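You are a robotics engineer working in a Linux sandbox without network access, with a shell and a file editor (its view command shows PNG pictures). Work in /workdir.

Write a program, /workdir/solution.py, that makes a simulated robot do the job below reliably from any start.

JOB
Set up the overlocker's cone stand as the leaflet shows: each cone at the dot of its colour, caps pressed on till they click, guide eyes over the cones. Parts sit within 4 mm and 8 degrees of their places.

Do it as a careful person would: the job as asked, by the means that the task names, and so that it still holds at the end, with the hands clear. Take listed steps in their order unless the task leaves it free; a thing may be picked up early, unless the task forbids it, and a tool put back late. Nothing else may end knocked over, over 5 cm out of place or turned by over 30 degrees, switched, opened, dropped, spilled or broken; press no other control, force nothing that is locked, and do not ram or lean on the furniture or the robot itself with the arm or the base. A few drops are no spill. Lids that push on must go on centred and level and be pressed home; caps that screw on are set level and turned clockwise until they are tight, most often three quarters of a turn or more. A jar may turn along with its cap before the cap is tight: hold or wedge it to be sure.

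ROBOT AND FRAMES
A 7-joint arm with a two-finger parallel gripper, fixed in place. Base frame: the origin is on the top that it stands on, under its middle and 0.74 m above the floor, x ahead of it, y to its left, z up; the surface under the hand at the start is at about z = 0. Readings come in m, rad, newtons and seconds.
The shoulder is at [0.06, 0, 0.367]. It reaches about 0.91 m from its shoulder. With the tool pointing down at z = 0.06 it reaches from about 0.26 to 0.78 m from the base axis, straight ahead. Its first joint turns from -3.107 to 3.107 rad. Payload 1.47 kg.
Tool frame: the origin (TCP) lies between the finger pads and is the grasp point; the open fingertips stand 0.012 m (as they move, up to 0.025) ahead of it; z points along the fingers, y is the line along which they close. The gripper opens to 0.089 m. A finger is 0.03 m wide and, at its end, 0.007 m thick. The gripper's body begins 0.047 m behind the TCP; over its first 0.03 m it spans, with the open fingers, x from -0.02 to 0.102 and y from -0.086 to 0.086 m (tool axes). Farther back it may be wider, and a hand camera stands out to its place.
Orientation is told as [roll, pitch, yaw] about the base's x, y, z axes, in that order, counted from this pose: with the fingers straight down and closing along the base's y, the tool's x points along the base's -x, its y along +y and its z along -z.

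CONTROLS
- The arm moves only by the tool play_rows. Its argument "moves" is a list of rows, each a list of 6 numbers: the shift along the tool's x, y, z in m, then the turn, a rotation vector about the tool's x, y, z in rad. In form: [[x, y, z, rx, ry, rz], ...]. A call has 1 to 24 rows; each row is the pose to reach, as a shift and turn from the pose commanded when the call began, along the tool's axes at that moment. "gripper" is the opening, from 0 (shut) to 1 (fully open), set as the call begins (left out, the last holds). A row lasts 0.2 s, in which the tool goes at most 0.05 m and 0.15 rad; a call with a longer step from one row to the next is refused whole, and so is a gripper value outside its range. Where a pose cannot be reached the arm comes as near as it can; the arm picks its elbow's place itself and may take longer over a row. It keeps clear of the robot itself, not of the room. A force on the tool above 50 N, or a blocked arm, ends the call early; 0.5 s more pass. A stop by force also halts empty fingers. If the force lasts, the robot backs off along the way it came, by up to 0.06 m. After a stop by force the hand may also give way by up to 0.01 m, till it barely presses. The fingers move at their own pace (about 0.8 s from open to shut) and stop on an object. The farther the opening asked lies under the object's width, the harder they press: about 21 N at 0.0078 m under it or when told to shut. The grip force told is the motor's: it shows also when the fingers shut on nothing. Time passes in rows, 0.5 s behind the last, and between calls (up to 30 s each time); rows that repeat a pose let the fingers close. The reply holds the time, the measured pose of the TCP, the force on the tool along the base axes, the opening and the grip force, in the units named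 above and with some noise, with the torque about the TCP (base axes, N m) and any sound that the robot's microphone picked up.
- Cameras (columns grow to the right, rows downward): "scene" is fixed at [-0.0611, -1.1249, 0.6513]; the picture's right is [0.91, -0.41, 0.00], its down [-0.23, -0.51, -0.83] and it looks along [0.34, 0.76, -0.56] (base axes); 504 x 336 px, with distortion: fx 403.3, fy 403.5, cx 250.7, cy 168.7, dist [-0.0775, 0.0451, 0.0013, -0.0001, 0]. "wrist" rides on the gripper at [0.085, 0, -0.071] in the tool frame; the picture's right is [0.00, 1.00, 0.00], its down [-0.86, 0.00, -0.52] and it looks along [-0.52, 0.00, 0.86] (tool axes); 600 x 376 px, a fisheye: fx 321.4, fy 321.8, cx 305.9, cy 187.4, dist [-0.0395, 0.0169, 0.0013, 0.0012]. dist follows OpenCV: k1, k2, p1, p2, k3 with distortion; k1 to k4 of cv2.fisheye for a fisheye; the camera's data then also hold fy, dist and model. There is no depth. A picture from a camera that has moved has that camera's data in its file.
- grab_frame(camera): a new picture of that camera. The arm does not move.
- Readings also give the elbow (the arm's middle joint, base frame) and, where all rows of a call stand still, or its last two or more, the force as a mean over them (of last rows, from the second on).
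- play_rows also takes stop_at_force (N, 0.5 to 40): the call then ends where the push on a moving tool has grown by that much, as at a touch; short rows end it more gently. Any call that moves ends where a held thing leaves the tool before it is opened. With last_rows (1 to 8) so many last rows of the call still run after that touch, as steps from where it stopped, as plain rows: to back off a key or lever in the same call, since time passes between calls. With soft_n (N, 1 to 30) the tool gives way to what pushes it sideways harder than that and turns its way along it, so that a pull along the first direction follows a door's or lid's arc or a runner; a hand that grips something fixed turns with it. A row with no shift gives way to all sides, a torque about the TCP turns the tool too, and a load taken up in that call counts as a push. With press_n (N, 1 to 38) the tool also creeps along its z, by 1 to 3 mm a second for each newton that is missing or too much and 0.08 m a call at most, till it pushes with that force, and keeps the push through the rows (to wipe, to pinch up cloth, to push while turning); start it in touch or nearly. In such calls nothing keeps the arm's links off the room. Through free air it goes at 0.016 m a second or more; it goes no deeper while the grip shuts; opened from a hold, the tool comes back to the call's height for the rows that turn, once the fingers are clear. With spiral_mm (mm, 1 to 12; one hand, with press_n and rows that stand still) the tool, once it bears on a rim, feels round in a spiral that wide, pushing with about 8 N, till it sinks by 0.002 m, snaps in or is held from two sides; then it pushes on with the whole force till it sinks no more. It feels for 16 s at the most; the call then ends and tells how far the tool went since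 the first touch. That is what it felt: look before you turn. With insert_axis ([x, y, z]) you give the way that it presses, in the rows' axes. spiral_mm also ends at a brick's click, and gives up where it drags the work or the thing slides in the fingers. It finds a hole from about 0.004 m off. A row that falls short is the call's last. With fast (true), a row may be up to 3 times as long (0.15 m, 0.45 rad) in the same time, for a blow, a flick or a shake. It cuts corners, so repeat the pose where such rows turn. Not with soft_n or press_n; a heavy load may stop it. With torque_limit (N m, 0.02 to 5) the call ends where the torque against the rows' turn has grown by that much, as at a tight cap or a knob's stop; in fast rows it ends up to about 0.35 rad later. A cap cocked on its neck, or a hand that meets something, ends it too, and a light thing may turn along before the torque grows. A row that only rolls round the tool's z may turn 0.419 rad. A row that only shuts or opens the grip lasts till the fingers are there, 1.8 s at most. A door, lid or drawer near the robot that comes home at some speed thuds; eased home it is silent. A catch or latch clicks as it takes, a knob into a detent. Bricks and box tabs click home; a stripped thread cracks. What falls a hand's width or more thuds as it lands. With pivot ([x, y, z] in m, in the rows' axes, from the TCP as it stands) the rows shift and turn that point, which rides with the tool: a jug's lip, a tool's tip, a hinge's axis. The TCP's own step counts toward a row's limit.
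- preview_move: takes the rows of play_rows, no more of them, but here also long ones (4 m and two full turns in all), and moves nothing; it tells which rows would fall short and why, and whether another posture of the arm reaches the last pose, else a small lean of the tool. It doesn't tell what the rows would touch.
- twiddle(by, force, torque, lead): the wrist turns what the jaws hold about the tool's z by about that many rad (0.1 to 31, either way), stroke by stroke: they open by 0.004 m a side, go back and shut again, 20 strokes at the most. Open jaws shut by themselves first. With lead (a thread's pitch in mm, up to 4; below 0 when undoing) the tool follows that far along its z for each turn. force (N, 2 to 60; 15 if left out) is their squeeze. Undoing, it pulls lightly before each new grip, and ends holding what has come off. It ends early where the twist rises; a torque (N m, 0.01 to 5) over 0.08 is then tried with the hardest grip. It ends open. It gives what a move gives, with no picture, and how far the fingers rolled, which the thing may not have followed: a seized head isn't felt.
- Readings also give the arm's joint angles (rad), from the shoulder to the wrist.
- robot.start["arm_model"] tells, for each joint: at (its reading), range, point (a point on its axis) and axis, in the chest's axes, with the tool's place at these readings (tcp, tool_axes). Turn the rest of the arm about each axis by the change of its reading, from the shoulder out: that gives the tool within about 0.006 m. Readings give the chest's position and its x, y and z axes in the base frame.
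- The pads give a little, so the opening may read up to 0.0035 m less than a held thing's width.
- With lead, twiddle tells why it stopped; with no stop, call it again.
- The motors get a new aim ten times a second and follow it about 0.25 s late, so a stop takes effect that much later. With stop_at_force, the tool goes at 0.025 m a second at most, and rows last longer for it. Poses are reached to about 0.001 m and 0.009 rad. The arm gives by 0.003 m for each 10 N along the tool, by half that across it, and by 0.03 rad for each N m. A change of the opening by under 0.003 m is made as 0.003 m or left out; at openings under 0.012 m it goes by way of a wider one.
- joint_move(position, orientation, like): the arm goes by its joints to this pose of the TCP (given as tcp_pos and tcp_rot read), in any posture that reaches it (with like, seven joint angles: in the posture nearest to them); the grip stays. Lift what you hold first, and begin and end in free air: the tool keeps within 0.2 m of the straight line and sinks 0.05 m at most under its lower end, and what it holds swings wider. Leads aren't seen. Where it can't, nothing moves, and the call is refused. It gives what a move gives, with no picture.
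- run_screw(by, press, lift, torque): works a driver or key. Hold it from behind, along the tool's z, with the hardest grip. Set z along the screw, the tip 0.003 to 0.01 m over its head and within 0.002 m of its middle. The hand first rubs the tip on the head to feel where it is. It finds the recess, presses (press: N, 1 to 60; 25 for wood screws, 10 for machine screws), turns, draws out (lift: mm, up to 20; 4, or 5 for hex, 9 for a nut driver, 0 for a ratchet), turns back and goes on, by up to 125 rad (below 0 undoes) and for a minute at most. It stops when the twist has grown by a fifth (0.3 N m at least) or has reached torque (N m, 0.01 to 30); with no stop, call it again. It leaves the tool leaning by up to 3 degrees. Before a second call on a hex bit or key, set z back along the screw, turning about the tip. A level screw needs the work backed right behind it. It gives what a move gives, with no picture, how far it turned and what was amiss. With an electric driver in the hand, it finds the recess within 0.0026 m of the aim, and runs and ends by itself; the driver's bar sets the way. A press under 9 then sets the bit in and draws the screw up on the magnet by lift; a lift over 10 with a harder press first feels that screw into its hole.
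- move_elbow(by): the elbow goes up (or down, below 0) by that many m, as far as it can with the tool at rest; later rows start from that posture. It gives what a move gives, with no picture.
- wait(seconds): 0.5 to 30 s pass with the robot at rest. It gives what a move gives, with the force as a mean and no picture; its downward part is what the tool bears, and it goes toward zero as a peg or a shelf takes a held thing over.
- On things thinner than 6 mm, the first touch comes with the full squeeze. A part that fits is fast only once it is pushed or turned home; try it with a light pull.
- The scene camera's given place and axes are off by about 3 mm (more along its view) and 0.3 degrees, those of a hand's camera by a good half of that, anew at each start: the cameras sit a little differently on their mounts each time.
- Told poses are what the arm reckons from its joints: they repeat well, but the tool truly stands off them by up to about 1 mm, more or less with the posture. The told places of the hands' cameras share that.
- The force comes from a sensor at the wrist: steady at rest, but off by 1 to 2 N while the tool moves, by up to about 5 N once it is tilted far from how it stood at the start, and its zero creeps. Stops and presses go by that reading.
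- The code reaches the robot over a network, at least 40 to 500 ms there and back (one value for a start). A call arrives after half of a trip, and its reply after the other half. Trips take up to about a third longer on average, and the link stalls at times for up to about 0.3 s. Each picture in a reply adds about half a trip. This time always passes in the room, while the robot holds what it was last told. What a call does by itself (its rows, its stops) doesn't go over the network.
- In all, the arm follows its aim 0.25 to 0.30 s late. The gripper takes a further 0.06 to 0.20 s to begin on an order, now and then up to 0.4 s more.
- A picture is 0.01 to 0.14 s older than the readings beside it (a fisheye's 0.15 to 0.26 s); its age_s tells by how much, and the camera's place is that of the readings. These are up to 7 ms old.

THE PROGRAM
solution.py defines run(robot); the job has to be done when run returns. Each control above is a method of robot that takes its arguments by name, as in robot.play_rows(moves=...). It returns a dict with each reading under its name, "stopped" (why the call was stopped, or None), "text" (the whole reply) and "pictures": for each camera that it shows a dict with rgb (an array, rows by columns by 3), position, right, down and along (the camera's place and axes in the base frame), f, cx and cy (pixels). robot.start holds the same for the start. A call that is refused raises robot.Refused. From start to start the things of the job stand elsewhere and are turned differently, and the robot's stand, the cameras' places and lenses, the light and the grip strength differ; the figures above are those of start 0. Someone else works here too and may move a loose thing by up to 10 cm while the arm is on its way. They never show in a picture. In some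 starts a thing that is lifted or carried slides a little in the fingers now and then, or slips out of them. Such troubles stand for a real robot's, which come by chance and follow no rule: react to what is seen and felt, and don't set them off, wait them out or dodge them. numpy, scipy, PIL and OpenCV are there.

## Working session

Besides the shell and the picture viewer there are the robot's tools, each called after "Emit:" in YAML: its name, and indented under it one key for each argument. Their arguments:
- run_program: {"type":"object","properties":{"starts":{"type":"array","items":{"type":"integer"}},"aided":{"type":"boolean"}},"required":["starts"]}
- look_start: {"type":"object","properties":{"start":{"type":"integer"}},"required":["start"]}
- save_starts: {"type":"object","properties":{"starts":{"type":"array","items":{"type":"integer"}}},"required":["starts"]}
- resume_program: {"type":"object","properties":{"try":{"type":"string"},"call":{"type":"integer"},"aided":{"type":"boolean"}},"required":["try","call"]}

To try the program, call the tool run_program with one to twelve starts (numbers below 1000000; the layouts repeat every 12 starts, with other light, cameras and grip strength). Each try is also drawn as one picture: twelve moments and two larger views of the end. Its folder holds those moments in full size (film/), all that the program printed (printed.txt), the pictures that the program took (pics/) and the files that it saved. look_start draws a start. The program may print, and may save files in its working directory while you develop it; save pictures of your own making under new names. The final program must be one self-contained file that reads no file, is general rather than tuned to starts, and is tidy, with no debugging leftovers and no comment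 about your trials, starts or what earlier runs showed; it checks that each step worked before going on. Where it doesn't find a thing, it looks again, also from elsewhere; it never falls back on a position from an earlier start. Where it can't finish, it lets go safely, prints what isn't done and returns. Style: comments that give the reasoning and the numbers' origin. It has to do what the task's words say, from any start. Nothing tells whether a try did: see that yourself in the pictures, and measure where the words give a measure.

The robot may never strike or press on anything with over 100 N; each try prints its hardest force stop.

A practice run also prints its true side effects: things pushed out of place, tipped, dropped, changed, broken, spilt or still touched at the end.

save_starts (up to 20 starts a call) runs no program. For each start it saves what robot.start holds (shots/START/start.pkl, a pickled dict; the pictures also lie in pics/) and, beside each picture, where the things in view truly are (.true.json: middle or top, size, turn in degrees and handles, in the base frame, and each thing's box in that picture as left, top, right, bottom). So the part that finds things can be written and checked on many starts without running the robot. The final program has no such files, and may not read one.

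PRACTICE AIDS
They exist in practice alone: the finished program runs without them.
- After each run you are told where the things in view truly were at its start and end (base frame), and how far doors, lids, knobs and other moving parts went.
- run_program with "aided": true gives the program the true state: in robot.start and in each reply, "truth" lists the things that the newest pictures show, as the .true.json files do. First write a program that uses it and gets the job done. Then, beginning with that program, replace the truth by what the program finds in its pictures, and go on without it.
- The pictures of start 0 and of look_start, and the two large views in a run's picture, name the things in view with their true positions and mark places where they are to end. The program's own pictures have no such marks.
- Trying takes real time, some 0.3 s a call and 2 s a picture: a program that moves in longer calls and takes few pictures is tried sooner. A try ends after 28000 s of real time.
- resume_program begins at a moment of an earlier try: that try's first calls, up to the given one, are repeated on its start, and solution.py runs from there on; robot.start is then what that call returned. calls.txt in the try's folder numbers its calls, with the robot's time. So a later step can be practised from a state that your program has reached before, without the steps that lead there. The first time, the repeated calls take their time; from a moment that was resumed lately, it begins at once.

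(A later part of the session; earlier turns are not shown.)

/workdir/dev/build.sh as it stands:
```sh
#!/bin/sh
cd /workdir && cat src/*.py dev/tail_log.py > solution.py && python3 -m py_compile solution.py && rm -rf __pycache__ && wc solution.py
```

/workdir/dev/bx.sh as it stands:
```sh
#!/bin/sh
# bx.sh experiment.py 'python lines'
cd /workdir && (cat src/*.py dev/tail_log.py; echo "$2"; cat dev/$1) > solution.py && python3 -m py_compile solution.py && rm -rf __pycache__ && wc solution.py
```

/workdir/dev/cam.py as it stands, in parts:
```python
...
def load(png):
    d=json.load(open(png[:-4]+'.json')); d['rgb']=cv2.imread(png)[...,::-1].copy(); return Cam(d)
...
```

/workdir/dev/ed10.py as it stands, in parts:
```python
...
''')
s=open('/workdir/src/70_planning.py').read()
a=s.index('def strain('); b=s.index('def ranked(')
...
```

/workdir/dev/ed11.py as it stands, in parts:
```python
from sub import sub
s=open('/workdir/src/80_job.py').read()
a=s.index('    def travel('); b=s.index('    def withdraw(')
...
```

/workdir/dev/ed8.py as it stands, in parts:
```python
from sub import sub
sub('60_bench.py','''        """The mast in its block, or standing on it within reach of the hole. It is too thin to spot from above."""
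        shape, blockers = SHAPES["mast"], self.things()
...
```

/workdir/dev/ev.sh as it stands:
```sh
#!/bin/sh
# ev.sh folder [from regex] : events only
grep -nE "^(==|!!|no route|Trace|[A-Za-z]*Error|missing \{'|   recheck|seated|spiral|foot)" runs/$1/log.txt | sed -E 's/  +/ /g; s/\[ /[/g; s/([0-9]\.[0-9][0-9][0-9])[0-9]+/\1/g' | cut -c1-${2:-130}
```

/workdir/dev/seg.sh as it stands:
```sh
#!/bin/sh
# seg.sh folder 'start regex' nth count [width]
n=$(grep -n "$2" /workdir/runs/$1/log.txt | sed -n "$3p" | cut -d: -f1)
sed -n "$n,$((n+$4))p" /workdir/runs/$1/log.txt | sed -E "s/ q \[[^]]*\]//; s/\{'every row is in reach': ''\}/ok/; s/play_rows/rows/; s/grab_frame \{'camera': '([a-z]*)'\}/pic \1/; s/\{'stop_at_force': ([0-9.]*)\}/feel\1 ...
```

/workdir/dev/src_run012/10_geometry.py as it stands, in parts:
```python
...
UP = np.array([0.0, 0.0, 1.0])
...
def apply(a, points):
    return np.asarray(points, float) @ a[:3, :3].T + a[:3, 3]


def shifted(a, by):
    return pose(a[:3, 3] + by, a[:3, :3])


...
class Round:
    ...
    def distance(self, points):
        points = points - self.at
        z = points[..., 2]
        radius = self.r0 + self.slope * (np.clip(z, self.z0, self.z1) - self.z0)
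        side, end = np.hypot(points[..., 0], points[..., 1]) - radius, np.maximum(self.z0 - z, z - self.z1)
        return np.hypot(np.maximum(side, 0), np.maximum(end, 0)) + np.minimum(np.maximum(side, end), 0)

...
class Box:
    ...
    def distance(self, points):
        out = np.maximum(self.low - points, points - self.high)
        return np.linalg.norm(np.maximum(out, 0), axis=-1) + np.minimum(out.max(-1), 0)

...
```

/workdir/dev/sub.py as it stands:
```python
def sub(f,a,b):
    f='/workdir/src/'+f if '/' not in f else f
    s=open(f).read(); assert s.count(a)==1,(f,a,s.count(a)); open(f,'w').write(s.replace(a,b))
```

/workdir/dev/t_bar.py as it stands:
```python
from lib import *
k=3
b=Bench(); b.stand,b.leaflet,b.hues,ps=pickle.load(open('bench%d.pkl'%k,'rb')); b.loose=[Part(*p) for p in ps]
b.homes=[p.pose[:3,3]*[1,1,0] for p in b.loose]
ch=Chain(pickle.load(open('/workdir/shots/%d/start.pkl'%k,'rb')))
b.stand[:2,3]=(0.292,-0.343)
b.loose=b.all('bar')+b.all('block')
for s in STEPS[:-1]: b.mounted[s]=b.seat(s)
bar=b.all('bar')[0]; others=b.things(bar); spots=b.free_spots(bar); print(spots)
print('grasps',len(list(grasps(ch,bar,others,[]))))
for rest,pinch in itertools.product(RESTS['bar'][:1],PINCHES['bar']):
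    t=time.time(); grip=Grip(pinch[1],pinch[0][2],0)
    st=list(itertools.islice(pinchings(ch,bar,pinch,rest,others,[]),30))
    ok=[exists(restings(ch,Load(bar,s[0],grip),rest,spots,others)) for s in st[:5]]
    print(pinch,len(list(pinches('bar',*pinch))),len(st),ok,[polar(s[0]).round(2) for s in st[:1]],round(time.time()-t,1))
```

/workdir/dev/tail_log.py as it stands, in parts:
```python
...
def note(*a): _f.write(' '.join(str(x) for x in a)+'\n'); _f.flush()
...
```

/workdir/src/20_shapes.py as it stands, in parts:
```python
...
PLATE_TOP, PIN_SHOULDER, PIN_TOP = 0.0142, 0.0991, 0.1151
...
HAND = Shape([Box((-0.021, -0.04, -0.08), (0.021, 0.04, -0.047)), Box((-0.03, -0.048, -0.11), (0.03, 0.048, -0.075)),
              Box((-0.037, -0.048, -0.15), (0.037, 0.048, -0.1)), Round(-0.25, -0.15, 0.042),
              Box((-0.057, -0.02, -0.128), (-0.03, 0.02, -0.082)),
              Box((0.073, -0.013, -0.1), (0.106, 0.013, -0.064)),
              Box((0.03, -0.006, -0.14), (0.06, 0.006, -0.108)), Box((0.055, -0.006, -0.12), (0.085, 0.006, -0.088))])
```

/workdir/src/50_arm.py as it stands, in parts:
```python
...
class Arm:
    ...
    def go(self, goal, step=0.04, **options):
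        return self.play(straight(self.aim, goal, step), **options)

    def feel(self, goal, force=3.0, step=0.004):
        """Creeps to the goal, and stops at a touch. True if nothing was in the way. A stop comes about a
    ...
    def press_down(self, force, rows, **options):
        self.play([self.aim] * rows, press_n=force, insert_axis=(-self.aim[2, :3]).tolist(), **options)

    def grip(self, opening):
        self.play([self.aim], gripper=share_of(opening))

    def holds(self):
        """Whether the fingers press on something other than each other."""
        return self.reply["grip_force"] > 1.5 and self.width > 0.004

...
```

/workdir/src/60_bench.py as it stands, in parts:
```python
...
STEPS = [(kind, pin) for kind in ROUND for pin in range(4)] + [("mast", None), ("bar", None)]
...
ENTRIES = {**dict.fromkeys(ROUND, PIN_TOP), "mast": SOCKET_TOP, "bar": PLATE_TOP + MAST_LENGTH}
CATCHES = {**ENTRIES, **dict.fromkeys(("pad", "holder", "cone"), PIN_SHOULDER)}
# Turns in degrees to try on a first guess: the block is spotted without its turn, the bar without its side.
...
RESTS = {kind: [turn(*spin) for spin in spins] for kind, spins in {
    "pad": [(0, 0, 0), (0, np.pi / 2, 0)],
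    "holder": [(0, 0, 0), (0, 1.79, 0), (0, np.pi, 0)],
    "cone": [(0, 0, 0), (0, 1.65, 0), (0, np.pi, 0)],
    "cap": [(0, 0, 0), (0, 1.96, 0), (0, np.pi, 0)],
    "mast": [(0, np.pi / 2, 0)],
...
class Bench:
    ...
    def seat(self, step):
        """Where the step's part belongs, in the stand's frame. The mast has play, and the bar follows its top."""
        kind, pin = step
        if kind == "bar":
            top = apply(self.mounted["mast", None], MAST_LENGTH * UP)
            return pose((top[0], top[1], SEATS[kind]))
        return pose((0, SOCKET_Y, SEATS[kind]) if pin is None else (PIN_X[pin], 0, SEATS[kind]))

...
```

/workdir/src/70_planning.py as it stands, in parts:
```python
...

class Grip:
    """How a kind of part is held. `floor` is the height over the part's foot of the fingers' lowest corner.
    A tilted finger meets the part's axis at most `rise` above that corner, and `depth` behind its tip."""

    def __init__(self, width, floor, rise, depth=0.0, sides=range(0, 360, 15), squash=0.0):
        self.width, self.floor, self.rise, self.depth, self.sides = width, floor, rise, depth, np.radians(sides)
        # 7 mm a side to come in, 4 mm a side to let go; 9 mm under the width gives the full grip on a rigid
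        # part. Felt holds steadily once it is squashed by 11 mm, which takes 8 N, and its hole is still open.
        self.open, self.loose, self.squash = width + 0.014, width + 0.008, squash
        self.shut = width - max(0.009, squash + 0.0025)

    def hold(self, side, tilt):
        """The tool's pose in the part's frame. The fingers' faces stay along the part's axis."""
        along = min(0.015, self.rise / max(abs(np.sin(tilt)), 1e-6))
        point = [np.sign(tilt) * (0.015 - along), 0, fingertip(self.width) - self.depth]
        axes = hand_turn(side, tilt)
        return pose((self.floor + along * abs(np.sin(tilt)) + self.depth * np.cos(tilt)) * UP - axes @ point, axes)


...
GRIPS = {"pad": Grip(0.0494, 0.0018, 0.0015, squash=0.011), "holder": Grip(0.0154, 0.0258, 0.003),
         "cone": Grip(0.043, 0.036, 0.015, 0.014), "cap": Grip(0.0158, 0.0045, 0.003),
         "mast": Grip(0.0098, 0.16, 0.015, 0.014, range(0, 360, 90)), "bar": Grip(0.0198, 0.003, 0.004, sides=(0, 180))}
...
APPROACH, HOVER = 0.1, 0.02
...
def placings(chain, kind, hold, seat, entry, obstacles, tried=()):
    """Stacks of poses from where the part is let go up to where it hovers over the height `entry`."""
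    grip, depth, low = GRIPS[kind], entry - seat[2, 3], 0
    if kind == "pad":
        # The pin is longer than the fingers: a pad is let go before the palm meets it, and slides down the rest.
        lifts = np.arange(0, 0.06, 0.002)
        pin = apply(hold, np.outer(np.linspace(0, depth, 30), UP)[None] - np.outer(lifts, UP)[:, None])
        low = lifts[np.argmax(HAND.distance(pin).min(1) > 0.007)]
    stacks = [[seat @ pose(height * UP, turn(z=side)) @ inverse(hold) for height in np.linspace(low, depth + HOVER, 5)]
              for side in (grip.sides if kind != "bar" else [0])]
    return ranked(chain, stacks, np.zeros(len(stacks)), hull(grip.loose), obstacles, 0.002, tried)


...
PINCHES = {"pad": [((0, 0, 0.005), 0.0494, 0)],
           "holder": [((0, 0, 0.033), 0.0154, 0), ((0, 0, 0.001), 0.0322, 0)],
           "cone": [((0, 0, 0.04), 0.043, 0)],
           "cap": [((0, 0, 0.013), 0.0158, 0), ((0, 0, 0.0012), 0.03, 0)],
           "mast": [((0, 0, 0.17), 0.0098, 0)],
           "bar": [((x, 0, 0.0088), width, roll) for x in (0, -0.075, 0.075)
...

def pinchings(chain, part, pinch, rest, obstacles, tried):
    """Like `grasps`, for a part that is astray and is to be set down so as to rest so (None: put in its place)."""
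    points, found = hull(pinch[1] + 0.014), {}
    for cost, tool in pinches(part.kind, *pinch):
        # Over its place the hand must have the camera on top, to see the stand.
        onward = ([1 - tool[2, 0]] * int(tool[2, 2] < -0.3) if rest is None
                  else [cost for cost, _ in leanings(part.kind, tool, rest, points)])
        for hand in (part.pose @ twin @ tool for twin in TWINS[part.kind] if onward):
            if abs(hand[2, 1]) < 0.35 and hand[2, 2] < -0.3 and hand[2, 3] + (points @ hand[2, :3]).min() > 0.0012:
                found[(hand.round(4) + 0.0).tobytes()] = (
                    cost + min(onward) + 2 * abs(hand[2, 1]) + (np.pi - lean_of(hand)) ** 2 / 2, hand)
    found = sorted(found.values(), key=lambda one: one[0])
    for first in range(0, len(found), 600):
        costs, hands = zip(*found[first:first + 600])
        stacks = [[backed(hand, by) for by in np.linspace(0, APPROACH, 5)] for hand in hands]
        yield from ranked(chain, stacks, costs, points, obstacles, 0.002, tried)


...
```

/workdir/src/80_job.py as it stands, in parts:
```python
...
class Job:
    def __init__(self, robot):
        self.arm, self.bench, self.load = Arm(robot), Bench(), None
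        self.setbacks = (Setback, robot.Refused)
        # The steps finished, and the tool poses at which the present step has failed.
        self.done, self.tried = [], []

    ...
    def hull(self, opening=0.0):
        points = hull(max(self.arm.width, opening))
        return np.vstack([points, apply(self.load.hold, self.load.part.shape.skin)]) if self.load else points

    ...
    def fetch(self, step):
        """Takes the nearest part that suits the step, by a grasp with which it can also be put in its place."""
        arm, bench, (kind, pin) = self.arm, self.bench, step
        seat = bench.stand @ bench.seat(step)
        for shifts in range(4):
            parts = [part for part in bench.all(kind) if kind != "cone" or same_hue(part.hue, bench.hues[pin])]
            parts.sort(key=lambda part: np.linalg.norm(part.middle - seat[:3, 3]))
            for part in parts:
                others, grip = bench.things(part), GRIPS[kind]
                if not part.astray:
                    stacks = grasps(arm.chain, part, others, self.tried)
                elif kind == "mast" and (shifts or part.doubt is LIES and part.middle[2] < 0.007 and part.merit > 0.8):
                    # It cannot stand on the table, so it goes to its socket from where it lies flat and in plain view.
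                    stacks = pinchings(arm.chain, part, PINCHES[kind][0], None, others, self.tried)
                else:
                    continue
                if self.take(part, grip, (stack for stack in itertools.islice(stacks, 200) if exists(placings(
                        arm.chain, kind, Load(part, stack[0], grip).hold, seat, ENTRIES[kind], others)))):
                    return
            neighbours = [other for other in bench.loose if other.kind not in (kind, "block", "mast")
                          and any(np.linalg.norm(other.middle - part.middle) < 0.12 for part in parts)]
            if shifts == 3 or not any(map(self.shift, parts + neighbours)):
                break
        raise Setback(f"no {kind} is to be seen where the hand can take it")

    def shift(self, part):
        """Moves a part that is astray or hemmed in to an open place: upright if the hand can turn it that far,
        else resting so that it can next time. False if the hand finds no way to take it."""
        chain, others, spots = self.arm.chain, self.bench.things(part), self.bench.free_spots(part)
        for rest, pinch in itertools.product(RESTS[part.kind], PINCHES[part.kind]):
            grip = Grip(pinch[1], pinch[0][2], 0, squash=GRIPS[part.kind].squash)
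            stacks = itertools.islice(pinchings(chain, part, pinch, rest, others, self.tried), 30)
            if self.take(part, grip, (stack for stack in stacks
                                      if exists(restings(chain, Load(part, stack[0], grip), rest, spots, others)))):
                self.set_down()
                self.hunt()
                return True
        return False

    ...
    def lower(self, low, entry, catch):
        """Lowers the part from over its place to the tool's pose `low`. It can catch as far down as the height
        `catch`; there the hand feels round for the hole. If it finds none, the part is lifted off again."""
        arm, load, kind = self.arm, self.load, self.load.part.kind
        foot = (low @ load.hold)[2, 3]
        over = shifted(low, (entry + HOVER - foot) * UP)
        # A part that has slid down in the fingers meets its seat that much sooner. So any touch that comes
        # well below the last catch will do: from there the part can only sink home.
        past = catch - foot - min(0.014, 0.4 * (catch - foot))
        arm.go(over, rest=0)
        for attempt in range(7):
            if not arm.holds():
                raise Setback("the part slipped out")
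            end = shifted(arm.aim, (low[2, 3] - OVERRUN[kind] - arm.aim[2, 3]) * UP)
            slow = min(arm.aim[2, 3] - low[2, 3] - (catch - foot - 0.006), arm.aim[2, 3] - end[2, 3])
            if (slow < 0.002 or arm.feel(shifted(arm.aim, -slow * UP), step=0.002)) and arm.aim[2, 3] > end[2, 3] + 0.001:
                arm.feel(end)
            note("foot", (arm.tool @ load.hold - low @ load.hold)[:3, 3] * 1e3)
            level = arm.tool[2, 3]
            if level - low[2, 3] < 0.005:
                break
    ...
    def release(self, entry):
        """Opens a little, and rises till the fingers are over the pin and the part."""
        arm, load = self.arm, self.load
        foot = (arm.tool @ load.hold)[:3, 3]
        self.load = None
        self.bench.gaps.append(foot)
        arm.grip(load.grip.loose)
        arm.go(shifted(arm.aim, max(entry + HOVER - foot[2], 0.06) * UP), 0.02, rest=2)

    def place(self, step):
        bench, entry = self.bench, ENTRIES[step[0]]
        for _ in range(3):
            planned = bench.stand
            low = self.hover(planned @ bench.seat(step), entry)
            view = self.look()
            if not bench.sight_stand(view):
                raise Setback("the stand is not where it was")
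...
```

```bash
cd /workdir && for k in holder cone cap mast bar; do echo -n "$k: "; cat runs/010*/log.txt runs/014*/log.txt runs/017*/log.txt | awk -v k=$k '/^== place/{if(p)printf "%d ",n; p=($3==k); n=0} /^== fetch/{if(p)printf "%d ",n; p=0} p&&/^(spiral|peck)/{n++} END{if(p)printf "%d",n; print ""}'; done; dev/seg.sh 017_start1 '!! setback holder' 1 0 >/dev/null; n=$(grep -n '!! setback holder' runs/017_start1/log.txt | cut -d: -f1); sed -n "$((n-12)),$((n))p" runs/017_start1/log.txt | cut -c1-170; n=$(grep -n '!! setback pad on pin 2 the fingers' runs/017_start4/log.txt | cut -d: -f1); sed -n "$((n-10)),$((n))p" runs/017_start4/log.txt | cut -c1-170
```

```text
holder: 0 0 0 0 0 0 0 0 0 0 0 0 1 0 0 0 0 1 0 0 0 0 0 0 0 0 0 0 0 0 0 1 0 0 0 0 0 0 1 0 0 0 0 0 0 0 0 0 0 1 1 0 0 0 0 0 
cone: 0 0 0 0 0 0 0 0 0 0 0 0 0 0 0 0 0 0 0 0 0 0 0 0 0 0 0 0 0 0 0 0 0 0 0 0 0 0 0 0 0 0 0 0 0 0 0 0 0 0 0 0 0 0 0 
cap: 1 1 1 0 1 0 1 0 0 1 1 1 0 0 0 1 0 0 0 1 1 1 0 0 1 0 1 0 1 0 1 1 1 0 1 1 1 1 1 1 1 1 1 1 1 0 1 0 1 1 0 0 1 0 1 1 
mast: 0 0 0 0 0 2 0 0 0 40 40 41 40 34 0 0 0 0 0 0 0 
bar: 0 0 0 0 0 0 0 0 0 0 0 0 0
  468 preview_move  {'every row is in reach': ''}
  469 play_rows 9 {'gripper': 0.331} 860.9 [0.283, -0.1534, 0.1896] [-0.003, -0.499, 2.623] F [0.1, 0.9, 0.1] w 0.0291 0.1 q [-0.25 -0.02 -0.33  2.48 -0.04  1.18 -0.04]  
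  470 play_rows 5 {'gripper': 0.331} 862.6 [0.2506, -0.1307, 0.143] [-0.003, -0.499, 2.623] F [-0.23, 0.59, -0.11] w 0.0291 0.0 q [-0.25 -0.   -0.33  2.65 -0.03  1.   -0.
elbow room 0.045
== fetch holder [ 0.2052 -0.1049 -0.    ] [-0.6235  0.1834  0.0549  0.0999  0.5    -0.    ] 
  471 grab_frame {'camera': 'wrist'} 
   confirm holder [ 0.2054 -0.1041] moved 0.9 1 support 0.95 like 0.67
  472 play_rows 2  864.3 [0.23, -0.1179, 0.0991] [-0.003, -0.499, 2.623] F [0.3, 0.8, 0.1] w 0.0291 0.0 q [-0.25  0.1  -0.32  2.74  0.01  0.81 -0.07]  
  473 play_rows 13 {'stop_at_force': 4} 867.6 [0.2092, -0.1059, 0.0549] [-0.005, -0.501, 2.623] F [-0.1, 0.7, 0.2] w 0.0291 0.1 q [-0.26  0.25 -0.28  2.79  0.09  0.61 -0.
  474 play_rows 2 {'gripper': 0.072} 869.2 [0.2093, -0.1059, 0.055] [-0.003, -0.499, 2.623] F [0.11, 0.65, 0.2] w 0.0067 0.0 q [-0.26  0.25 -0.28  2.79  0.09  0.61 -0.13]
  475 play_rows 2 {'gripper': 0.331} 870.5 [0.2093, -0.1059, 0.0549] [-0.003, -0.499, 2.623] F [0.11, 0.66, 0.21] w 0.03 0.1 q [-0.26  0.25 -0.28  2.79  0.09  0.61 -0.13]
  476 play_rows 8  873.6 [0.2508, -0.1304, 0.1465] [-0.003, -0.499, 2.623] F [0.1, 0.8, 0.1] w 0.0297 0.0 q [-0.25 -0.02 -0.33  2.65 -0.04  1.01 -0.03]  
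!! setback holder on pin 3 the fingers did not shut on the part
== fetch pad [ 0.3246 -0.5532  0.    ] [-1.1247  0.6132  0.0245  0.3393  0.      0.    ] 
  345 grab_frame {'camera': 'wrist'} 
   confirm pad [ 0.3242 -0.5534] moved 0.4 1 support 0.85 like 0.84
   confirm cone [ 0.4132 -0.5307] moved 0.2 1 support 0.91 like 0.83
   confirm pad [ 0.2761 -0.6919] moved 0.7 1 support 0.80 like 0.85
  346 play_rows 2  568.0 [0.3244, -0.5535, 0.0751] [0.002, 0.0, 2.358] F [-0.1, 0.2, -0.6] w 0.0632 0.0 q [-0.87  0.86 -0.31  1.58  0.34  0.76 -0.54]  
  347 play_rows 13 {'stop_at_force': 4} 571.3 [0.3238, -0.5529, 0.0247] [0.002, 0.0, 2.358] F [0.1, 0.2, -0.4] w 0.0632 0.0 q [-0.9   0.97 -0.28  1.54  0.36  0.68 -0.56] 
  348 play_rows 2 {'gripper': 0.404} 573.0 [0.3239, -0.553, 0.0249] [0.002, 0.0, 2.358] F [0.05, 0.29, -0.4] w 0.0359 0.0 q [-0.9   0.97 -0.28  1.54  0.36  0.68 -0.56]  
  349 play_rows 2 {'gripper': 0.713} 574.6 [0.324, -0.553, 0.0248] [0.003, 0.0, 2.358] F [0.04, 0.24, -0.47] w 0.0632 0.0 q [-0.9   0.97 -0.28  1.54  0.36  0.68 -0.56]  
  350 play_rows 8  577.0 [0.3242, -0.553, 0.129] [0.003, 0.0, 2.358] F [-0.2, 0.0, -0.4] w 0.0632 0.1 q [-0.86  0.75 -0.33  1.59  0.3   0.85 -0.52]  
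!! setback pad on pin 2 the fingers did not shut on the part
```

```bash
cd /workdir/dev && cat truthat.py; python3 truthat.py 017_start1 holder 0.205 -0.104 440 500 | cut -c1-150 | head; python3 truthat.py 017_start4 pad 0.324 -0.553 320 380 | cut -c1-150 | head
```

```text
import sys,json,numpy as np
f,name,x,y,n0,n1=sys.argv[1],sys.argv[2],float(sys.argv[3]),float(sys.argv[4]),int(sys.argv[5]),int(sys.argv[6])
last=None
for l in open('/workdir/runs/%s/truth.jsonl'%f):
    d=json.loads(l)
    if n0<=d['n']<=n1:
        t=[(np.round(t['centre'],4).tolist(),t.get('tilt')) for t in d['truth'] if name in t['name'] and np.hypot(t['centre'][0]-x,t['centre'][1]-y)<0.13]
        if t!=last: print(d['n'],t)
        last=t
447 [([0.255, -0.038, 0.019], 0), ([0.206, -0.105, 0.019], 0)]
459 [([0.206, -0.105, 0.019], 0)]
484 [([0.16, -0.136, 0.019], 0)]
341 [([0.323, -0.554, 0.004], 0)]
358 [([0.232, -0.567, 0.004], 0)]
```

```bash
cd /workdir/dev && cp -r ../src src_run017 && cat > e1.py <<'EOF'
from sub import sub
sub('70_planning.py','''        # 7 mm a side to come in, 4 mm a side to let go; 9 mm under the width gives the full grip on a rigid
        # part. Felt holds steadily once it is squashed by 11 mm, which takes 8 N, and its hole is still open.
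        self.open, self.loose, self.squash = width + 0.014, width + 0.008, squash
        self.shut = width - max(0.009, squash + 0.0025)
''','''        # 7 mm a side to come in, 4 mm a side to let go; 9 mm under the width gives the full grip on a rigid
        # part. Felt holds steadily once it is squashed by 11 mm, which takes 8 N; but its hole then passes only
        # the pin's thin tip. At 4 mm under its width, or 2.5 N, it is round enough for the rest.
        self.open, self.loose, self.squash = width + 0.014, width + 0.008, squash
        self.shut, self.eased = width - max(0.009, squash + 0.0025), width - EASE
''')
sub('70_planning.py','''class Grip:''','''EASE = 0.004


class Grip:''')
sub('80_job.py','''        arm.go(over, rest=0)
        for attempt in range(7):''','''        arm.go(over, rest=0)
        if load.grip.squash and arm.feel(shifted(low, (catch + 0.004 - foot) * UP), step=0.002):
            arm.grip(load.grip.eased)
        for attempt in range(7):''')
EOF
python3 e1.py && cat > exp_pads.py <<'EOF'

STEPS[:]=STEPS[:4]
EOF
./bx.sh exp_pads.py ""
```

```text
  1904  13404 104813 solution.py
```

Emit:
run_program:
  starts: [2,3,9]
  aided: true

```text
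start 2: the program ran to its end; ended at 397 s after 229 calls; force stops 0; side effects: none; picture: runs/018_start2/film.png
truly, at the start (base frame, m): felt pad middle [0.385, 0.02, 0.004], turned -45.0 degrees; cone holder middle [0.284, -0.051, 0.019], turned -25.0 degrees; thread cone middle [0.749, -0.214, 0.038], turned -37.0 degrees; felt pad middle [0.542, -0.269, 0.004], turned -82.0 degrees; cone holder middle [0.651, -0.323, 0.019], turned -51.0 degrees; thread cone middle [0.807, -0.293, 0.038], turned -22.0 degrees; felt pad middle [0.327, 0.117, 0.004], turned -70.0 degrees; cone holder middle [0.215, -0.027, 0.019], turned -63.0 degrees; thread cone middle [0.441, 0.082, 0.038], turned -51.0 degrees; felt pad middle [0.704, -0.286, 0.004], turned -57.0 degrees; cone holder middle [0.629, -0.391, 0.019], turned -80.0 degrees; thread cone middle [0.417, 0.213, 0.038], turned -57.0 degrees; mast middle [0.692, -0.502, 0.106], turned -55.0 degrees; thread guide bar middle [0.381, -0.181, 0.009], turned -19.0 degrees; cone cap middle [0.188, 0.079, 0.01], turned -37.0 degrees; cone cap middle [0.21, 0.2, 0.01], turned -34.0 degrees
truly, at the end (base frame, m): felt pad middle [0.453, -0.03, 0.018], turned -6.0 degrees; cone holder middle [0.284, -0.051, 0.019], turned -25.0 degrees; thread cone middle [0.749, -0.214, 0.038], turned -37.0 degrees; felt pad middle [0.504, -0.081, 0.018], turned -64.0 degrees; cone holder middle [0.651, -0.323, 0.019], turned -51.0 degrees; thread cone middle [0.807, -0.293, 0.038], turned -22.0 degrees; felt pad middle [0.606, -0.183, 0.018], turned -102.0 degrees; cone holder middle [0.215, -0.027, 0.019], turned -63.0 degrees; thread cone middle [0.441, 0.082, 0.038], turned -51.0 degrees; felt pad middle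 [0.555, -0.132, 0.018], turned -90.0 degrees; cone holder middle [0.629, -0.391, 0.019], turned -80.0 degrees; thread cone middle [0.417, 0.213, 0.038], turned -57.0 degrees; mast middle [0.692, -0.502, 0.106], turned -55.0 degrees; thread guide bar middle [0.381, -0.181, 0.009], turned -19.0 degrees; cone cap middle [0.188, 0.079, 0.01], turned -37.0 degrees; cone cap middle [0.21, 0.2, 0.01], turned -34.0 degrees
pad on pin 1: the part slipped out
pad on pin 2: the part slipped out
pad on pin 3: the part did not come up with the hand
pad on pin 3: the part slipped out
pad on pin 4: the fingers did not shut on the part
pad on pin 4: the part slipped out
The cone stand is set up.

start 3: the program ran to its end; ended at 280 s after 172 calls; force stops 0; side effects: none; picture: runs/018_start3/film.png
truly, at the start (base frame, m): felt pad middle [0.314, -0.14, 0.004], turned -93.0 degrees; cone holder middle [0.071, -0.204, 0.019], turned -127.0 degrees; thread cone middle [0.364, -0.569, 0.038], turned -118.0 degrees; felt pad middle [0.268, -0.579, 0.004], turned -84.0 degrees; cone holder middle [0.142, -0.591, 0.019], turned -112.0 degrees; thread cone middle [0.431, -0.673, 0.038], turned -89.0 degrees; felt pad middle [0.266, -0.034, 0.004], turned -107.0 degrees; cone holder middle [0.159, -0.057, 0.019], turned -79.0 degrees; thread cone middle [0.418, -0.237, 0.038], turned -80.0 degrees; felt pad middle [0.343, -0.648, 0.004], turned -90.0 degrees; cone holder middle [0.067, -0.519, 0.019], turned -57.0 degrees; thread cone middle [0.42, -0.143, 0.038], turned -94.0 degrees; mast middle [0.288, -0.757, 0.106], turned -84.0 degrees; thread guide bar middle [0.201, -0.409, 0.009], turned -89.0 degrees; cone cap middle [0.179, 0.082, 0.01],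 turned -76.0 degrees; cone cap middle [0.151, 0.0, 0.01], turned -105.0 degrees
truly, at the end (base frame, m): felt pad middle [0.299, -0.242, 0.018], turned -118.0 degrees; cone holder middle [0.071, -0.204, 0.019], turned -127.0 degrees; thread cone middle [0.364, -0.569, 0.038], turned -118.0 degrees; felt pad middle [0.299, -0.314, 0.018], turned -69.0 degrees; cone holder middle [0.142, -0.591, 0.019], turned -112.0 degrees; thread cone middle [0.431, -0.673, 0.038], turned -89.0 degrees; felt pad middle [0.299, -0.458, 0.018], turned -144.0 degrees; cone holder middle [0.159, -0.057, 0.019], turned -79.0 degrees; thread cone middle [0.418, -0.237, 0.038], turned -80.0 degrees; felt pad middle [0.299, -0.386, 0.018], turned -56.0 degrees; cone holder middle [0.067, -0.519, 0.019], turned -57.0 degrees; thread cone middle [0.42, -0.143, 0.038], turned -94.0 degrees; mast middle [0.288, -0.757, 0.106], turned -84.0 degrees; thread guide bar middle [0.201, -0.409, 0.009], turned -89.0 degrees; cone cap middle [0.179, 0.082, 0.01], turned -76.0 degrees; cone cap middle [0.151, 0.0, 0.01], turned -105.0 degrees
pad on pin 1: the part slipped out
pad on pin 2: the part slipped out
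pad on pin 3: the part slipped out
pad on pin 4: the part slipped out
The cone stand is set up.

start 9: the program ran to its end; ended at 344 s after 214 calls; force stops 0; side effects: none; picture: runs/018_start9/film.png
truly, at the start (base frame, m): felt pad middle [0.658, -0.138, 0.004], turned 173.0 degrees; cone holder middle [0.573, -0.004, 0.019], turned -174.0 degrees; thread cone middle [0.243, -0.386, 0.038], turned -174.0 degrees; felt pad middle [0.231, -0.186, 0.004], turned -152.0 degrees; cone holder middle [0.222, -0.088, 0.019], turned -172.0 degrees; thread cone middle [0.166, -0.276, 0.038], turned 178.0 degrees; felt pad middle [0.756, -0.162, 0.004], turned -165.0 degrees; cone holder middle [0.643, -0.066, 0.019], turned -149.0 degrees; thread cone middle [0.679, -0.274, 0.038], turned 176.0 degrees; felt pad middle [0.14, -0.185, 0.004], turned 161.0 degrees; cone holder middle [0.151, -0.072, 0.019], turned 172.0 degrees; thread cone middle [0.788, -0.259, 0.038], turned 176.0 degrees; mast middle [-0.005, -0.21, 0.106], turned -173.0 degrees; thread guide bar middle [0.393, -0.041, 0.009], turned -168.0 degrees; cone cap middle [0.733, -0.061, 0.01], turned -141.0 degrees; cone cap middle [0.825, -0.03, 0.01], turned 166.0 degrees
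truly, at the end (base frame, m): felt pad middle [0.558, -0.199, 0.018], turned -170.0 degrees; cone holder middle [0.573, -0.004, 0.019], turned -174.0 degrees; thread cone middle [0.243, -0.386, 0.038], turned -174.0 degrees; felt pad middle [0.486, -0.199, 0.018], turned -163.0 degrees; cone holder middle [0.222, -0.088, 0.019], turned -172.0 degrees; thread cone middle [0.166, -0.276, 0.038], turned 178.0 degrees; felt pad middle [0.342, -0.199, 0.018], turned -159.0 degrees; cone holder middle [0.643, -0.066, 0.019], turned -149.0 degrees; thread cone middle [0.679, -0.274, 0.038], turned 176.0 degrees; felt pad middle [0.414, -0.199, 0.018], turned -175.0 degrees; cone holder middle [0.151, -0.072, 0.019], turned 172.0 degrees; thread cone middle [0.788, -0.259, 0.038], turned 176.0 degrees; mast middle [-0.005, -0.21, 0.106], turned -173.0 degrees; thread guide bar middle [0.393, -0.041, 0.009], turned -168.0 degrees; cone cap middle [0.733, -0.061, 0.01], turned -141.0 degrees; cone cap middle [0.825, -0.03, 0.01], turned 166.0 degrees
pad on pin 1: the part slipped out
pad on pin 2: the part slipped out
pad on pin 3: the part slipped out
pad on pin 4: the fingers did not shut on the part
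pad on pin 4: the part slipped out
The cone stand is set up.
```

```bash
cd /workdir && for s in 2 3 9; do grep -A3 "^pin off" runs/018_start$s/log.txt >/dev/null; awk '/^pin off/{p=7} p>0&&/gripper/{print} p>0{p--}' runs/018_start$s/log.txt | sed -E 's/ q \[[^]]*\]//; s/\[[^]]*\] \[[^]]*\] F//' | cut -c1-200; done; dev/seg.sh 018_start3 '^pin off' 1 8 200; dev/ev.sh 018_start2 | grep -B3 "come up"; n=$(grep -n 'come up' runs/018_start2/log.txt | cut -d: -f1); sed -n "$((n-6)),$((n))p" runs/018_start2/log.txt | sed -E 's/ q \[[^]]*\]//' | cut -c1-220
```

```text
  42 play_rows 2 {'gripper': 0.511} 81.8  [0.34, 0.03, 0.31] w 0.0461 0.2  
  43 play_rows 2 {'gripper': 0.646} 83.1  [0.35, 0.02, 0.33] w 0.0577 0.1  
  72 play_rows 2 {'gripper': 0.511} 133.0  [-0.05, 0.05, 0.32] w 0.0455 0.0  
  73 play_rows 2 {'gripper': 0.646} 134.4  [-0.04, 0.07, 0.37] w 0.0577 0.0  
  139 play_rows 2 {'gripper': 0.511} 244.7  [-0.22, 0.53, 0.13] w 0.0455 0.0  
  140 play_rows 2 {'gripper': 0.646} 246.2  [-0.2, 0.56, 0.21] w 0.0577 0.1  
  201 play_rows 2 {'gripper': 0.511} 352.4  [0.18, -0.07, -0.2] w 0.0452 0.1  
  202 play_rows 2 {'gripper': 0.646} 353.7  [0.18, -0.1, -0.21] w 0.0571 0.1  
  48 play_rows 2 {'gripper': 0.511} 83.1  [0.23, 0.23, 0.4] w 0.0451 0.0  
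  49 play_rows 2 {'gripper': 0.646} 84.6  [0.23, 0.23, 0.42] w 0.0571 0.2  
  81 play_rows 2 {'gripper': 0.511} 135.7  [-0.05, 0.04, 0.4] w 0.0456 0.0  
  82 play_rows 2 {'gripper': 0.646} 137.2  [-0.06, 0.03, 0.41] w 0.0576 0.1  
  114 play_rows 2 {'gripper': 0.511} 188.0  [-0.51, -0.29, 0.33] w 0.046 0.0  
  115 play_rows 2 {'gripper': 0.646} 189.3  [-0.48, -0.29, 0.35] w 0.058 0.0  
  145 play_rows 2 {'gripper': 0.511} 238.8  [0.23, 0.21, 0.7] w 0.0456 0.1  
  146 play_rows 2 {'gripper': 0.646} 240.1  [0.25, 0.23, 0.73] w 0.0576 0.0  
  55 play_rows 2 {'gripper': 0.511} 91.3  [0.21, -0.12, 0.05] w 0.0455 0.0  
  56 play_rows 2 {'gripper': 0.646} 92.6  [0.19, -0.11, 0.06] w 0.0577 0.0  
  86 play_rows 2 {'gripper': 0.511} 141.1  [0.38, 0.09, -0.13] w 0.0455 0.1  
  87 play_rows 2 {'gripper': 0.646} 142.3  [0.4, 0.01, -0.08] w 0.0577 0.0  
  117 play_rows 2 {'gripper': 0.511} 191.4  [0.54, -0.17, 0.09] w 0.0455 0.1  
  118 play_rows 2 {'gripper': 0.646} 192.8  [0.48, -0.27, 0.03] w 0.0577 0.0  
  184 play_rows 2 {'gripper': 0.511} 300.4  [0.19, 0.06, 0.09] w 0.0455 0.0  
  185 play_rows 2 {'gripper': 0.646} 301.8  [0.18, 0.07, 0.11] w 0.0577 0.0  
pin off [-0.8226 0.6928 -0.3927]
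 46 rows 1 78.0 [0.2961,-0.2405,0.163] [0.003,-0.202,2.355] F [0.2,0.4,0.2] w 0.0391 9.8 
 47 rows 16 feel3.0 81.9 [0.2962,-0.2406,0.1312] [0.003,-0.202,2.355] F [0.2,0.3,0.4] w 0.0391 9.9 
 48 rows 2 {'gripper': 0.511} 83.1 [0.2961,-0.2405,0.1311] [0.003,-0.202,2.355] F [0.23,0.23,0.4] w 0.0451 0.0 
!! setback pad on pin 1 the part slipped out
 49 rows 2 {'gripper': 0.646} 84.6 [0.2961,-0.2406,0.131] [0.003,-0.202,2.355] F [0.23,0.23,0.42] w 0.0571 0.2 
 50 rows 4 86.1 [0.2959,-0.2403,0.1809] [0.003,-0.202,2.355] F [0.2,0.4,0.1] w 0.0571 0.1 
 52 rows 11 89.2 [0.3755,-0.3208,0.3602] [-0.003,0.0,2.356] F [0.35,-0.27,0.35] w 0.0571 0.1 
167:!! setback pad on pin 2 the part slipped out
189:seated ('pad', 1) support 1.00 seen 0.81 [-0.391 0.382 -0.524] 0.000
209:== fetch pad [0.703 -0.285 -0. ] [-0.417 0.704 0.024 0.417 0. 0. ] 
217:!! setback pad on pin 3 the part did not come up with the hand
   confirm pad [ 0.7029 -0.2851] moved 1.2 1 support 0.78 like 0.85
   confirm cone [ 0.7477 -0.2135] moved 0.8 1 support 0.93 like 1.00
  93 play_rows 2  167.6 [0.7031, -0.2839, 0.0743] [-0.002, 0.002, 3.135] F [0.2, 0.1, 0.4] w 0.0635 0.1  
  94 play_rows 13 {'stop_at_force': 4} 170.9 [0.7026, -0.2845, 0.0246] [-0.002, 0.002, 3.135] F [0.2, 0.2, 0.3] w 0.0635 0.0  
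  95 play_rows 2 {'gripper': 0.404} 173.0 [0.7033, -0.2846, 0.0259] [0.0, -0.004, 3.134] F [-0.31, 0.38, 1.98] w 0.0391 11.2  
  96 play_rows 5  174.9 [0.703, -0.285, 0.0891] [-0.005, -0.002, 3.135] F [0.2, 0.2, 0.3] w 0.0357 0.0 stopped in row 5: the held thing left the tool; the commanded pose is now the measured one {'stopped in row 5': 'the 
!! setback pad on pin 3 the part did not come up with the hand
```

```bash
cd /workdir/dev && grep -c "heard" ../runs/018*/log.txt; python3 truthat.py 018_start9 pad 0.14 -0.185 100 190 | cut -c1-150 | head -5; cp src_run017/*.py ../src/ && cat > e1.py <<'EOF'
from sub import sub
sub('70_planning.py','''    def __init__(self, width, floor, rise, depth=0.0, sides=range(0, 360, 15), squash=0.0):''','''    def __init__(self, width, floor, rise, depth=0.0, sides=range(0, 360, 15), squash=0.0, play=0.007):''')
sub('70_planning.py','''        # 7 mm a side to come in, 4 mm a side to let go; 9 mm under the width gives the full grip on a rigid
        # part. Felt holds steadily once it is squashed by 11 mm, which takes 8 N, and its hole is still open.
        self.open, self.loose, self.squash = width + 0.014, width + 0.008, squash
''','''        # `play` a side to come in, 4 mm a side to let go; 9 mm under the width gives the full grip on a rigid
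        # part. Felt holds steadily once it is squashed by 11 mm, which takes 9 N.
        self.open, self.loose, self.squash = width + 2 * play, width + 0.008, squash
''')
sub('70_planning.py','''    grip, depth, low = GRIPS[kind], entry - seat[2, 3], 0
    if kind == "pad":
        # The pin is longer than the fingers: a pad is let go before the palm meets it, and slides down the rest.
        lifts = np.arange(0, 0.06, 0.002)
        pin = apply(hold, np.outer(np.linspace(0, depth, 30), UP)[None] - np.outer(lifts, UP)[:, None])
        low = lifts[np.argmax(HAND.distance(pin).min(1) > 0.007)]
''','''    grip, depth = GRIPS[kind], entry - seat[2, 3]
    # The hole of a squashed pad passes only the pin's thin tip, so a pad is let go on the shoulder.
    low = PIN_SHOULDER - seat[2, 3] if kind == "pad" else 0
''')
sub('60_bench.py','''dict.fromkeys(("pad", "holder", "cone"), PIN_SHOULDER)}''','''dict.fromkeys(("holder", "cone"), PIN_SHOULDER)}''')
sub('70_planning.py','''def pinchings(chain, part, pinch, rest, obstacles, tried):''','''def pinchings(chain, part, pinch, opening, rest, obstacles, tried):''')
sub('70_planning.py','''    points, found = hull(pinch[1] + 0.014), {}''','''    points, found = hull(opening), {}''')
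sub('80_job.py','''pinchings(arm.chain, part, PINCHES[kind][0], None,''','''pinchings(arm.chain, part, PINCHES[kind][0], grip.open, None,''')
sub('80_job.py','''        for rest, pinch in itertools.product(RESTS[part.kind], PINCHES[part.kind]):
            grip = Grip(pinch[1], pinch[0][2], 0, squash=GRIPS[part.kind].squash)
            stacks = itertools.islice(pinchings(chain, part, pinch, rest, others, self.tried), 30)
''','''        # In a narrow gap the fingers make do with 3 mm a side, three times the error of the part's place.
        for rest, play, pinch in itertools.product(RESTS[part.kind], (0.007, 0.003), PINCHES[part.kind]):
            grip = Grip(pinch[1], pinch[0][2], 0, squash=GRIPS[part.kind].squash, play=play)
            stacks = itertools.islice(pinchings(chain, part, pinch, grip.open, rest, others, self.tried), 30)
''')
sub('80_job.py','''        arm.grip(load.grip.loose)
        arm.go(shifted(arm.aim, max(entry + HOVER''','''        arm.grip(load.grip.loose)
        # A pad springs round and slides down. If the fingers still find it, they work it over the shoulder.
        for _ in range(3 * (load.part.kind == "pad")):
            arm.grip(load.grip.shut)
            note("stuck", arm.holds())
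            if not arm.holds():
                break
            arm.press_down(5, 3, spiral_mm=2)
            arm.grip(load.grip.loose)
        arm.go(shifted(arm.aim, max(entry + HOVER''')
EOF
python3 e1.py; sed -i "s/st=list(itertools.islice(pinchings(ch,bar,pinch,rest/st=list(itertools.islice(pinchings(ch,bar,pinch,pinch[1]+0.006,rest/; s/grip=Grip(pinch\[1\],pinch\[0\]\[2\],0)/grip=Grip(pinch[1],pinch[0][2],0,play=0.003)/" t_bar.py; python3 t_bar.py; grep -n "pinchings(" *.py | grep -v "^e1\|^t_bar" | cut -c1-120
```

```text
../runs/018_start2/log.txt:0
../runs/018_start3/log.txt:0
../runs/018_start9/log.txt:0
101 [([0.14, -0.185, 0.004], 0)]
114 []
[array([ 0.0656, -0.5196,  0.    ]), array([ 0.068 , -0.3619,  0.    ]), array([ 0.141 , -0.5919, -0.    ]), array([ 0.1435, -0.4653,  0.    ])]
grasps 0
((0, 0, 0.0088), 0.0198, 0) 388 15 [True, True, True, True, True] [array([-1.2 ,  0.44,  0.03, -0.36,  0.  , -0.  ])] 1.1
((0, 0, 0.0088), 0.0177, 1.5707963267948966) 346 0 [] [] 0.4
((-0.075, 0, 0.0088), 0.0198, 0) 405 15 [True, True, True, True, True] [array([-1.13,  0.37,  0.03, -0.43,  0.  , -0.  ])] 1.0
((-0.075, 0, 0.0088), 0.0177, 1.5707963267948966) 582 0 [] [] 0.4
((0.075, 0, 0.0088), 0.0198, 0) 405 0 [] [] 0.7
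((0.075, 0, 0.0088), 0.0177, 1.5707963267948966) 582 0 [] [] 0.4
ed3.py:47:def pinchings(chain, part, pinch, rest, obstacles, tried):
ed4.py:160:                    stacks = pinchings(arm.chain, part, PINCHES[kind][0], None, others, self.tried)
ed4.py:176:            stacks = itertools.islice(pinchings(chain, part, pinch, rest, others, self.tried), 30)
t_right.py:9:            for stack in itertools.islice(pinchings(chain,part,pinch,rest,others,[]),12):
```

```bash
cd /workdir && for s in 9 2; do n=$(grep -n 'did not shut' runs/018_start$s/log.txt | cut -d: -f1); sed -n "$((n-12)),$((n))p" runs/018_start$s/log.txt | grep -A12 "== fetch" | sed -E 's/ q \[[^]]*\]//' | cut -c1-170; done
```

```text
== fetch pad [ 0.7569 -0.1613 -0.    ] [-0.2275  0.7181  0.027  -0.0343 -0.2    -0.    ] 
  137 grab_frame {'camera': 'wrist'} 
   confirm pad [ 0.7557 -0.162 ] moved 1.3 1 support 0.86 like 0.60
   confirm cone [ 0.7875 -0.2592] moved 1.1 1 support 0.87 like 0.82
   confirm cap [ 0.8248 -0.0303] moved 1.1 1 support 0.87 like 0.36
  138 play_rows 2  223.1 [0.7485, -0.1603, 0.0757] [0.0, 0.199, 2.883] F [-0.1, 0.2, 0.2] w 0.0637 0.0  
  139 play_rows 13 {'stop_at_force': 4} 226.4 [0.7585, -0.1627, 0.0271] [0.0, 0.201, 2.882] F [0.2, 0.4, 0.4] w 0.0637 0.0  
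  140 play_rows 2 {'gripper': 0.404} 227.9 [0.7585, -0.1625, 0.027] [0.0, 0.201, 2.882] F [0.13, 0.44, 0.48] w 0.0357 0.1  
  141 play_rows 2 {'gripper': 0.713} 229.4 [0.7585, -0.1624, 0.027] [0.0, 0.201, 2.882] F [0.11, 0.41, 0.43] w 0.0637 0.1  
  142 play_rows 8  231.7 [0.7391, -0.1572, 0.1292] [0.0, 0.201, 2.883] F [0.3, 0.2, 0.5] w 0.0637 0.0  
!! setback pad on pin 4 the fingers did not shut on the part
== fetch pad [ 0.3262  0.1171 -0.    ] [ 0.4157  0.288   0.027  -0.1539  0.2    -0.    ] 
  158 grab_frame {'camera': 'wrist'} 
   confirm pad [0.3252 0.1162] moved 1.3 1 support 0.85 like 0.84
   confirm cap [0.1856 0.0776] moved 1.3 1 support 0.87 like 0.33
  159 play_rows 2  276.7 [0.3323, 0.118, 0.0759] [0.0, -0.202, -2.88] F [0.1, 0.1, -0.5] w 0.0635 0.0  
  160 play_rows 13 {'stop_at_force': 4} 280.0 [0.323, 0.1155, 0.0273] [0.0, -0.201, -2.878] F [0.4, 0.2, -0.6] w 0.0635 0.1  
  161 play_rows 2 {'gripper': 0.404} 281.6 [0.3229, 0.1155, 0.0273] [0.0, -0.201, -2.88] F [0.38, 0.15, -0.57] w 0.0357 0.1  
  162 play_rows 2 {'gripper': 0.713} 283.4 [0.3229, 0.1155, 0.0273] [0.0, -0.201, -2.88] F [0.37, 0.14, -0.58] w 0.0635 0.2  
  163 play_rows 8  285.8 [0.3415, 0.1206, 0.1292] [0.0, -0.201, -2.88] F [0.3, 0.2, -0.7] w 0.0635 0.1  
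!! setback pad on pin 4 the fingers did not shut on the part
```

```bash
cd /workdir/dev && python3 truthat.py 018_start9 pad 0.756 -0.162 100 190 | cut -c1-150 | head -5;  python3 truthat.py 018_start2 pad 0.326 0.117 100 200 | cut -c1-150 | head -5; ./build.sh
```

```text
101 [([0.756, -0.162, 0.004], 0)]
150 [([0.693, -0.149, 0.004], 0)]
181 []
106 [([0.327, 0.117, 0.004], 0)]
172 [([0.335, 0.197, 0.004], 0)]
198 []
  1901  13407 104843 solution.py
```

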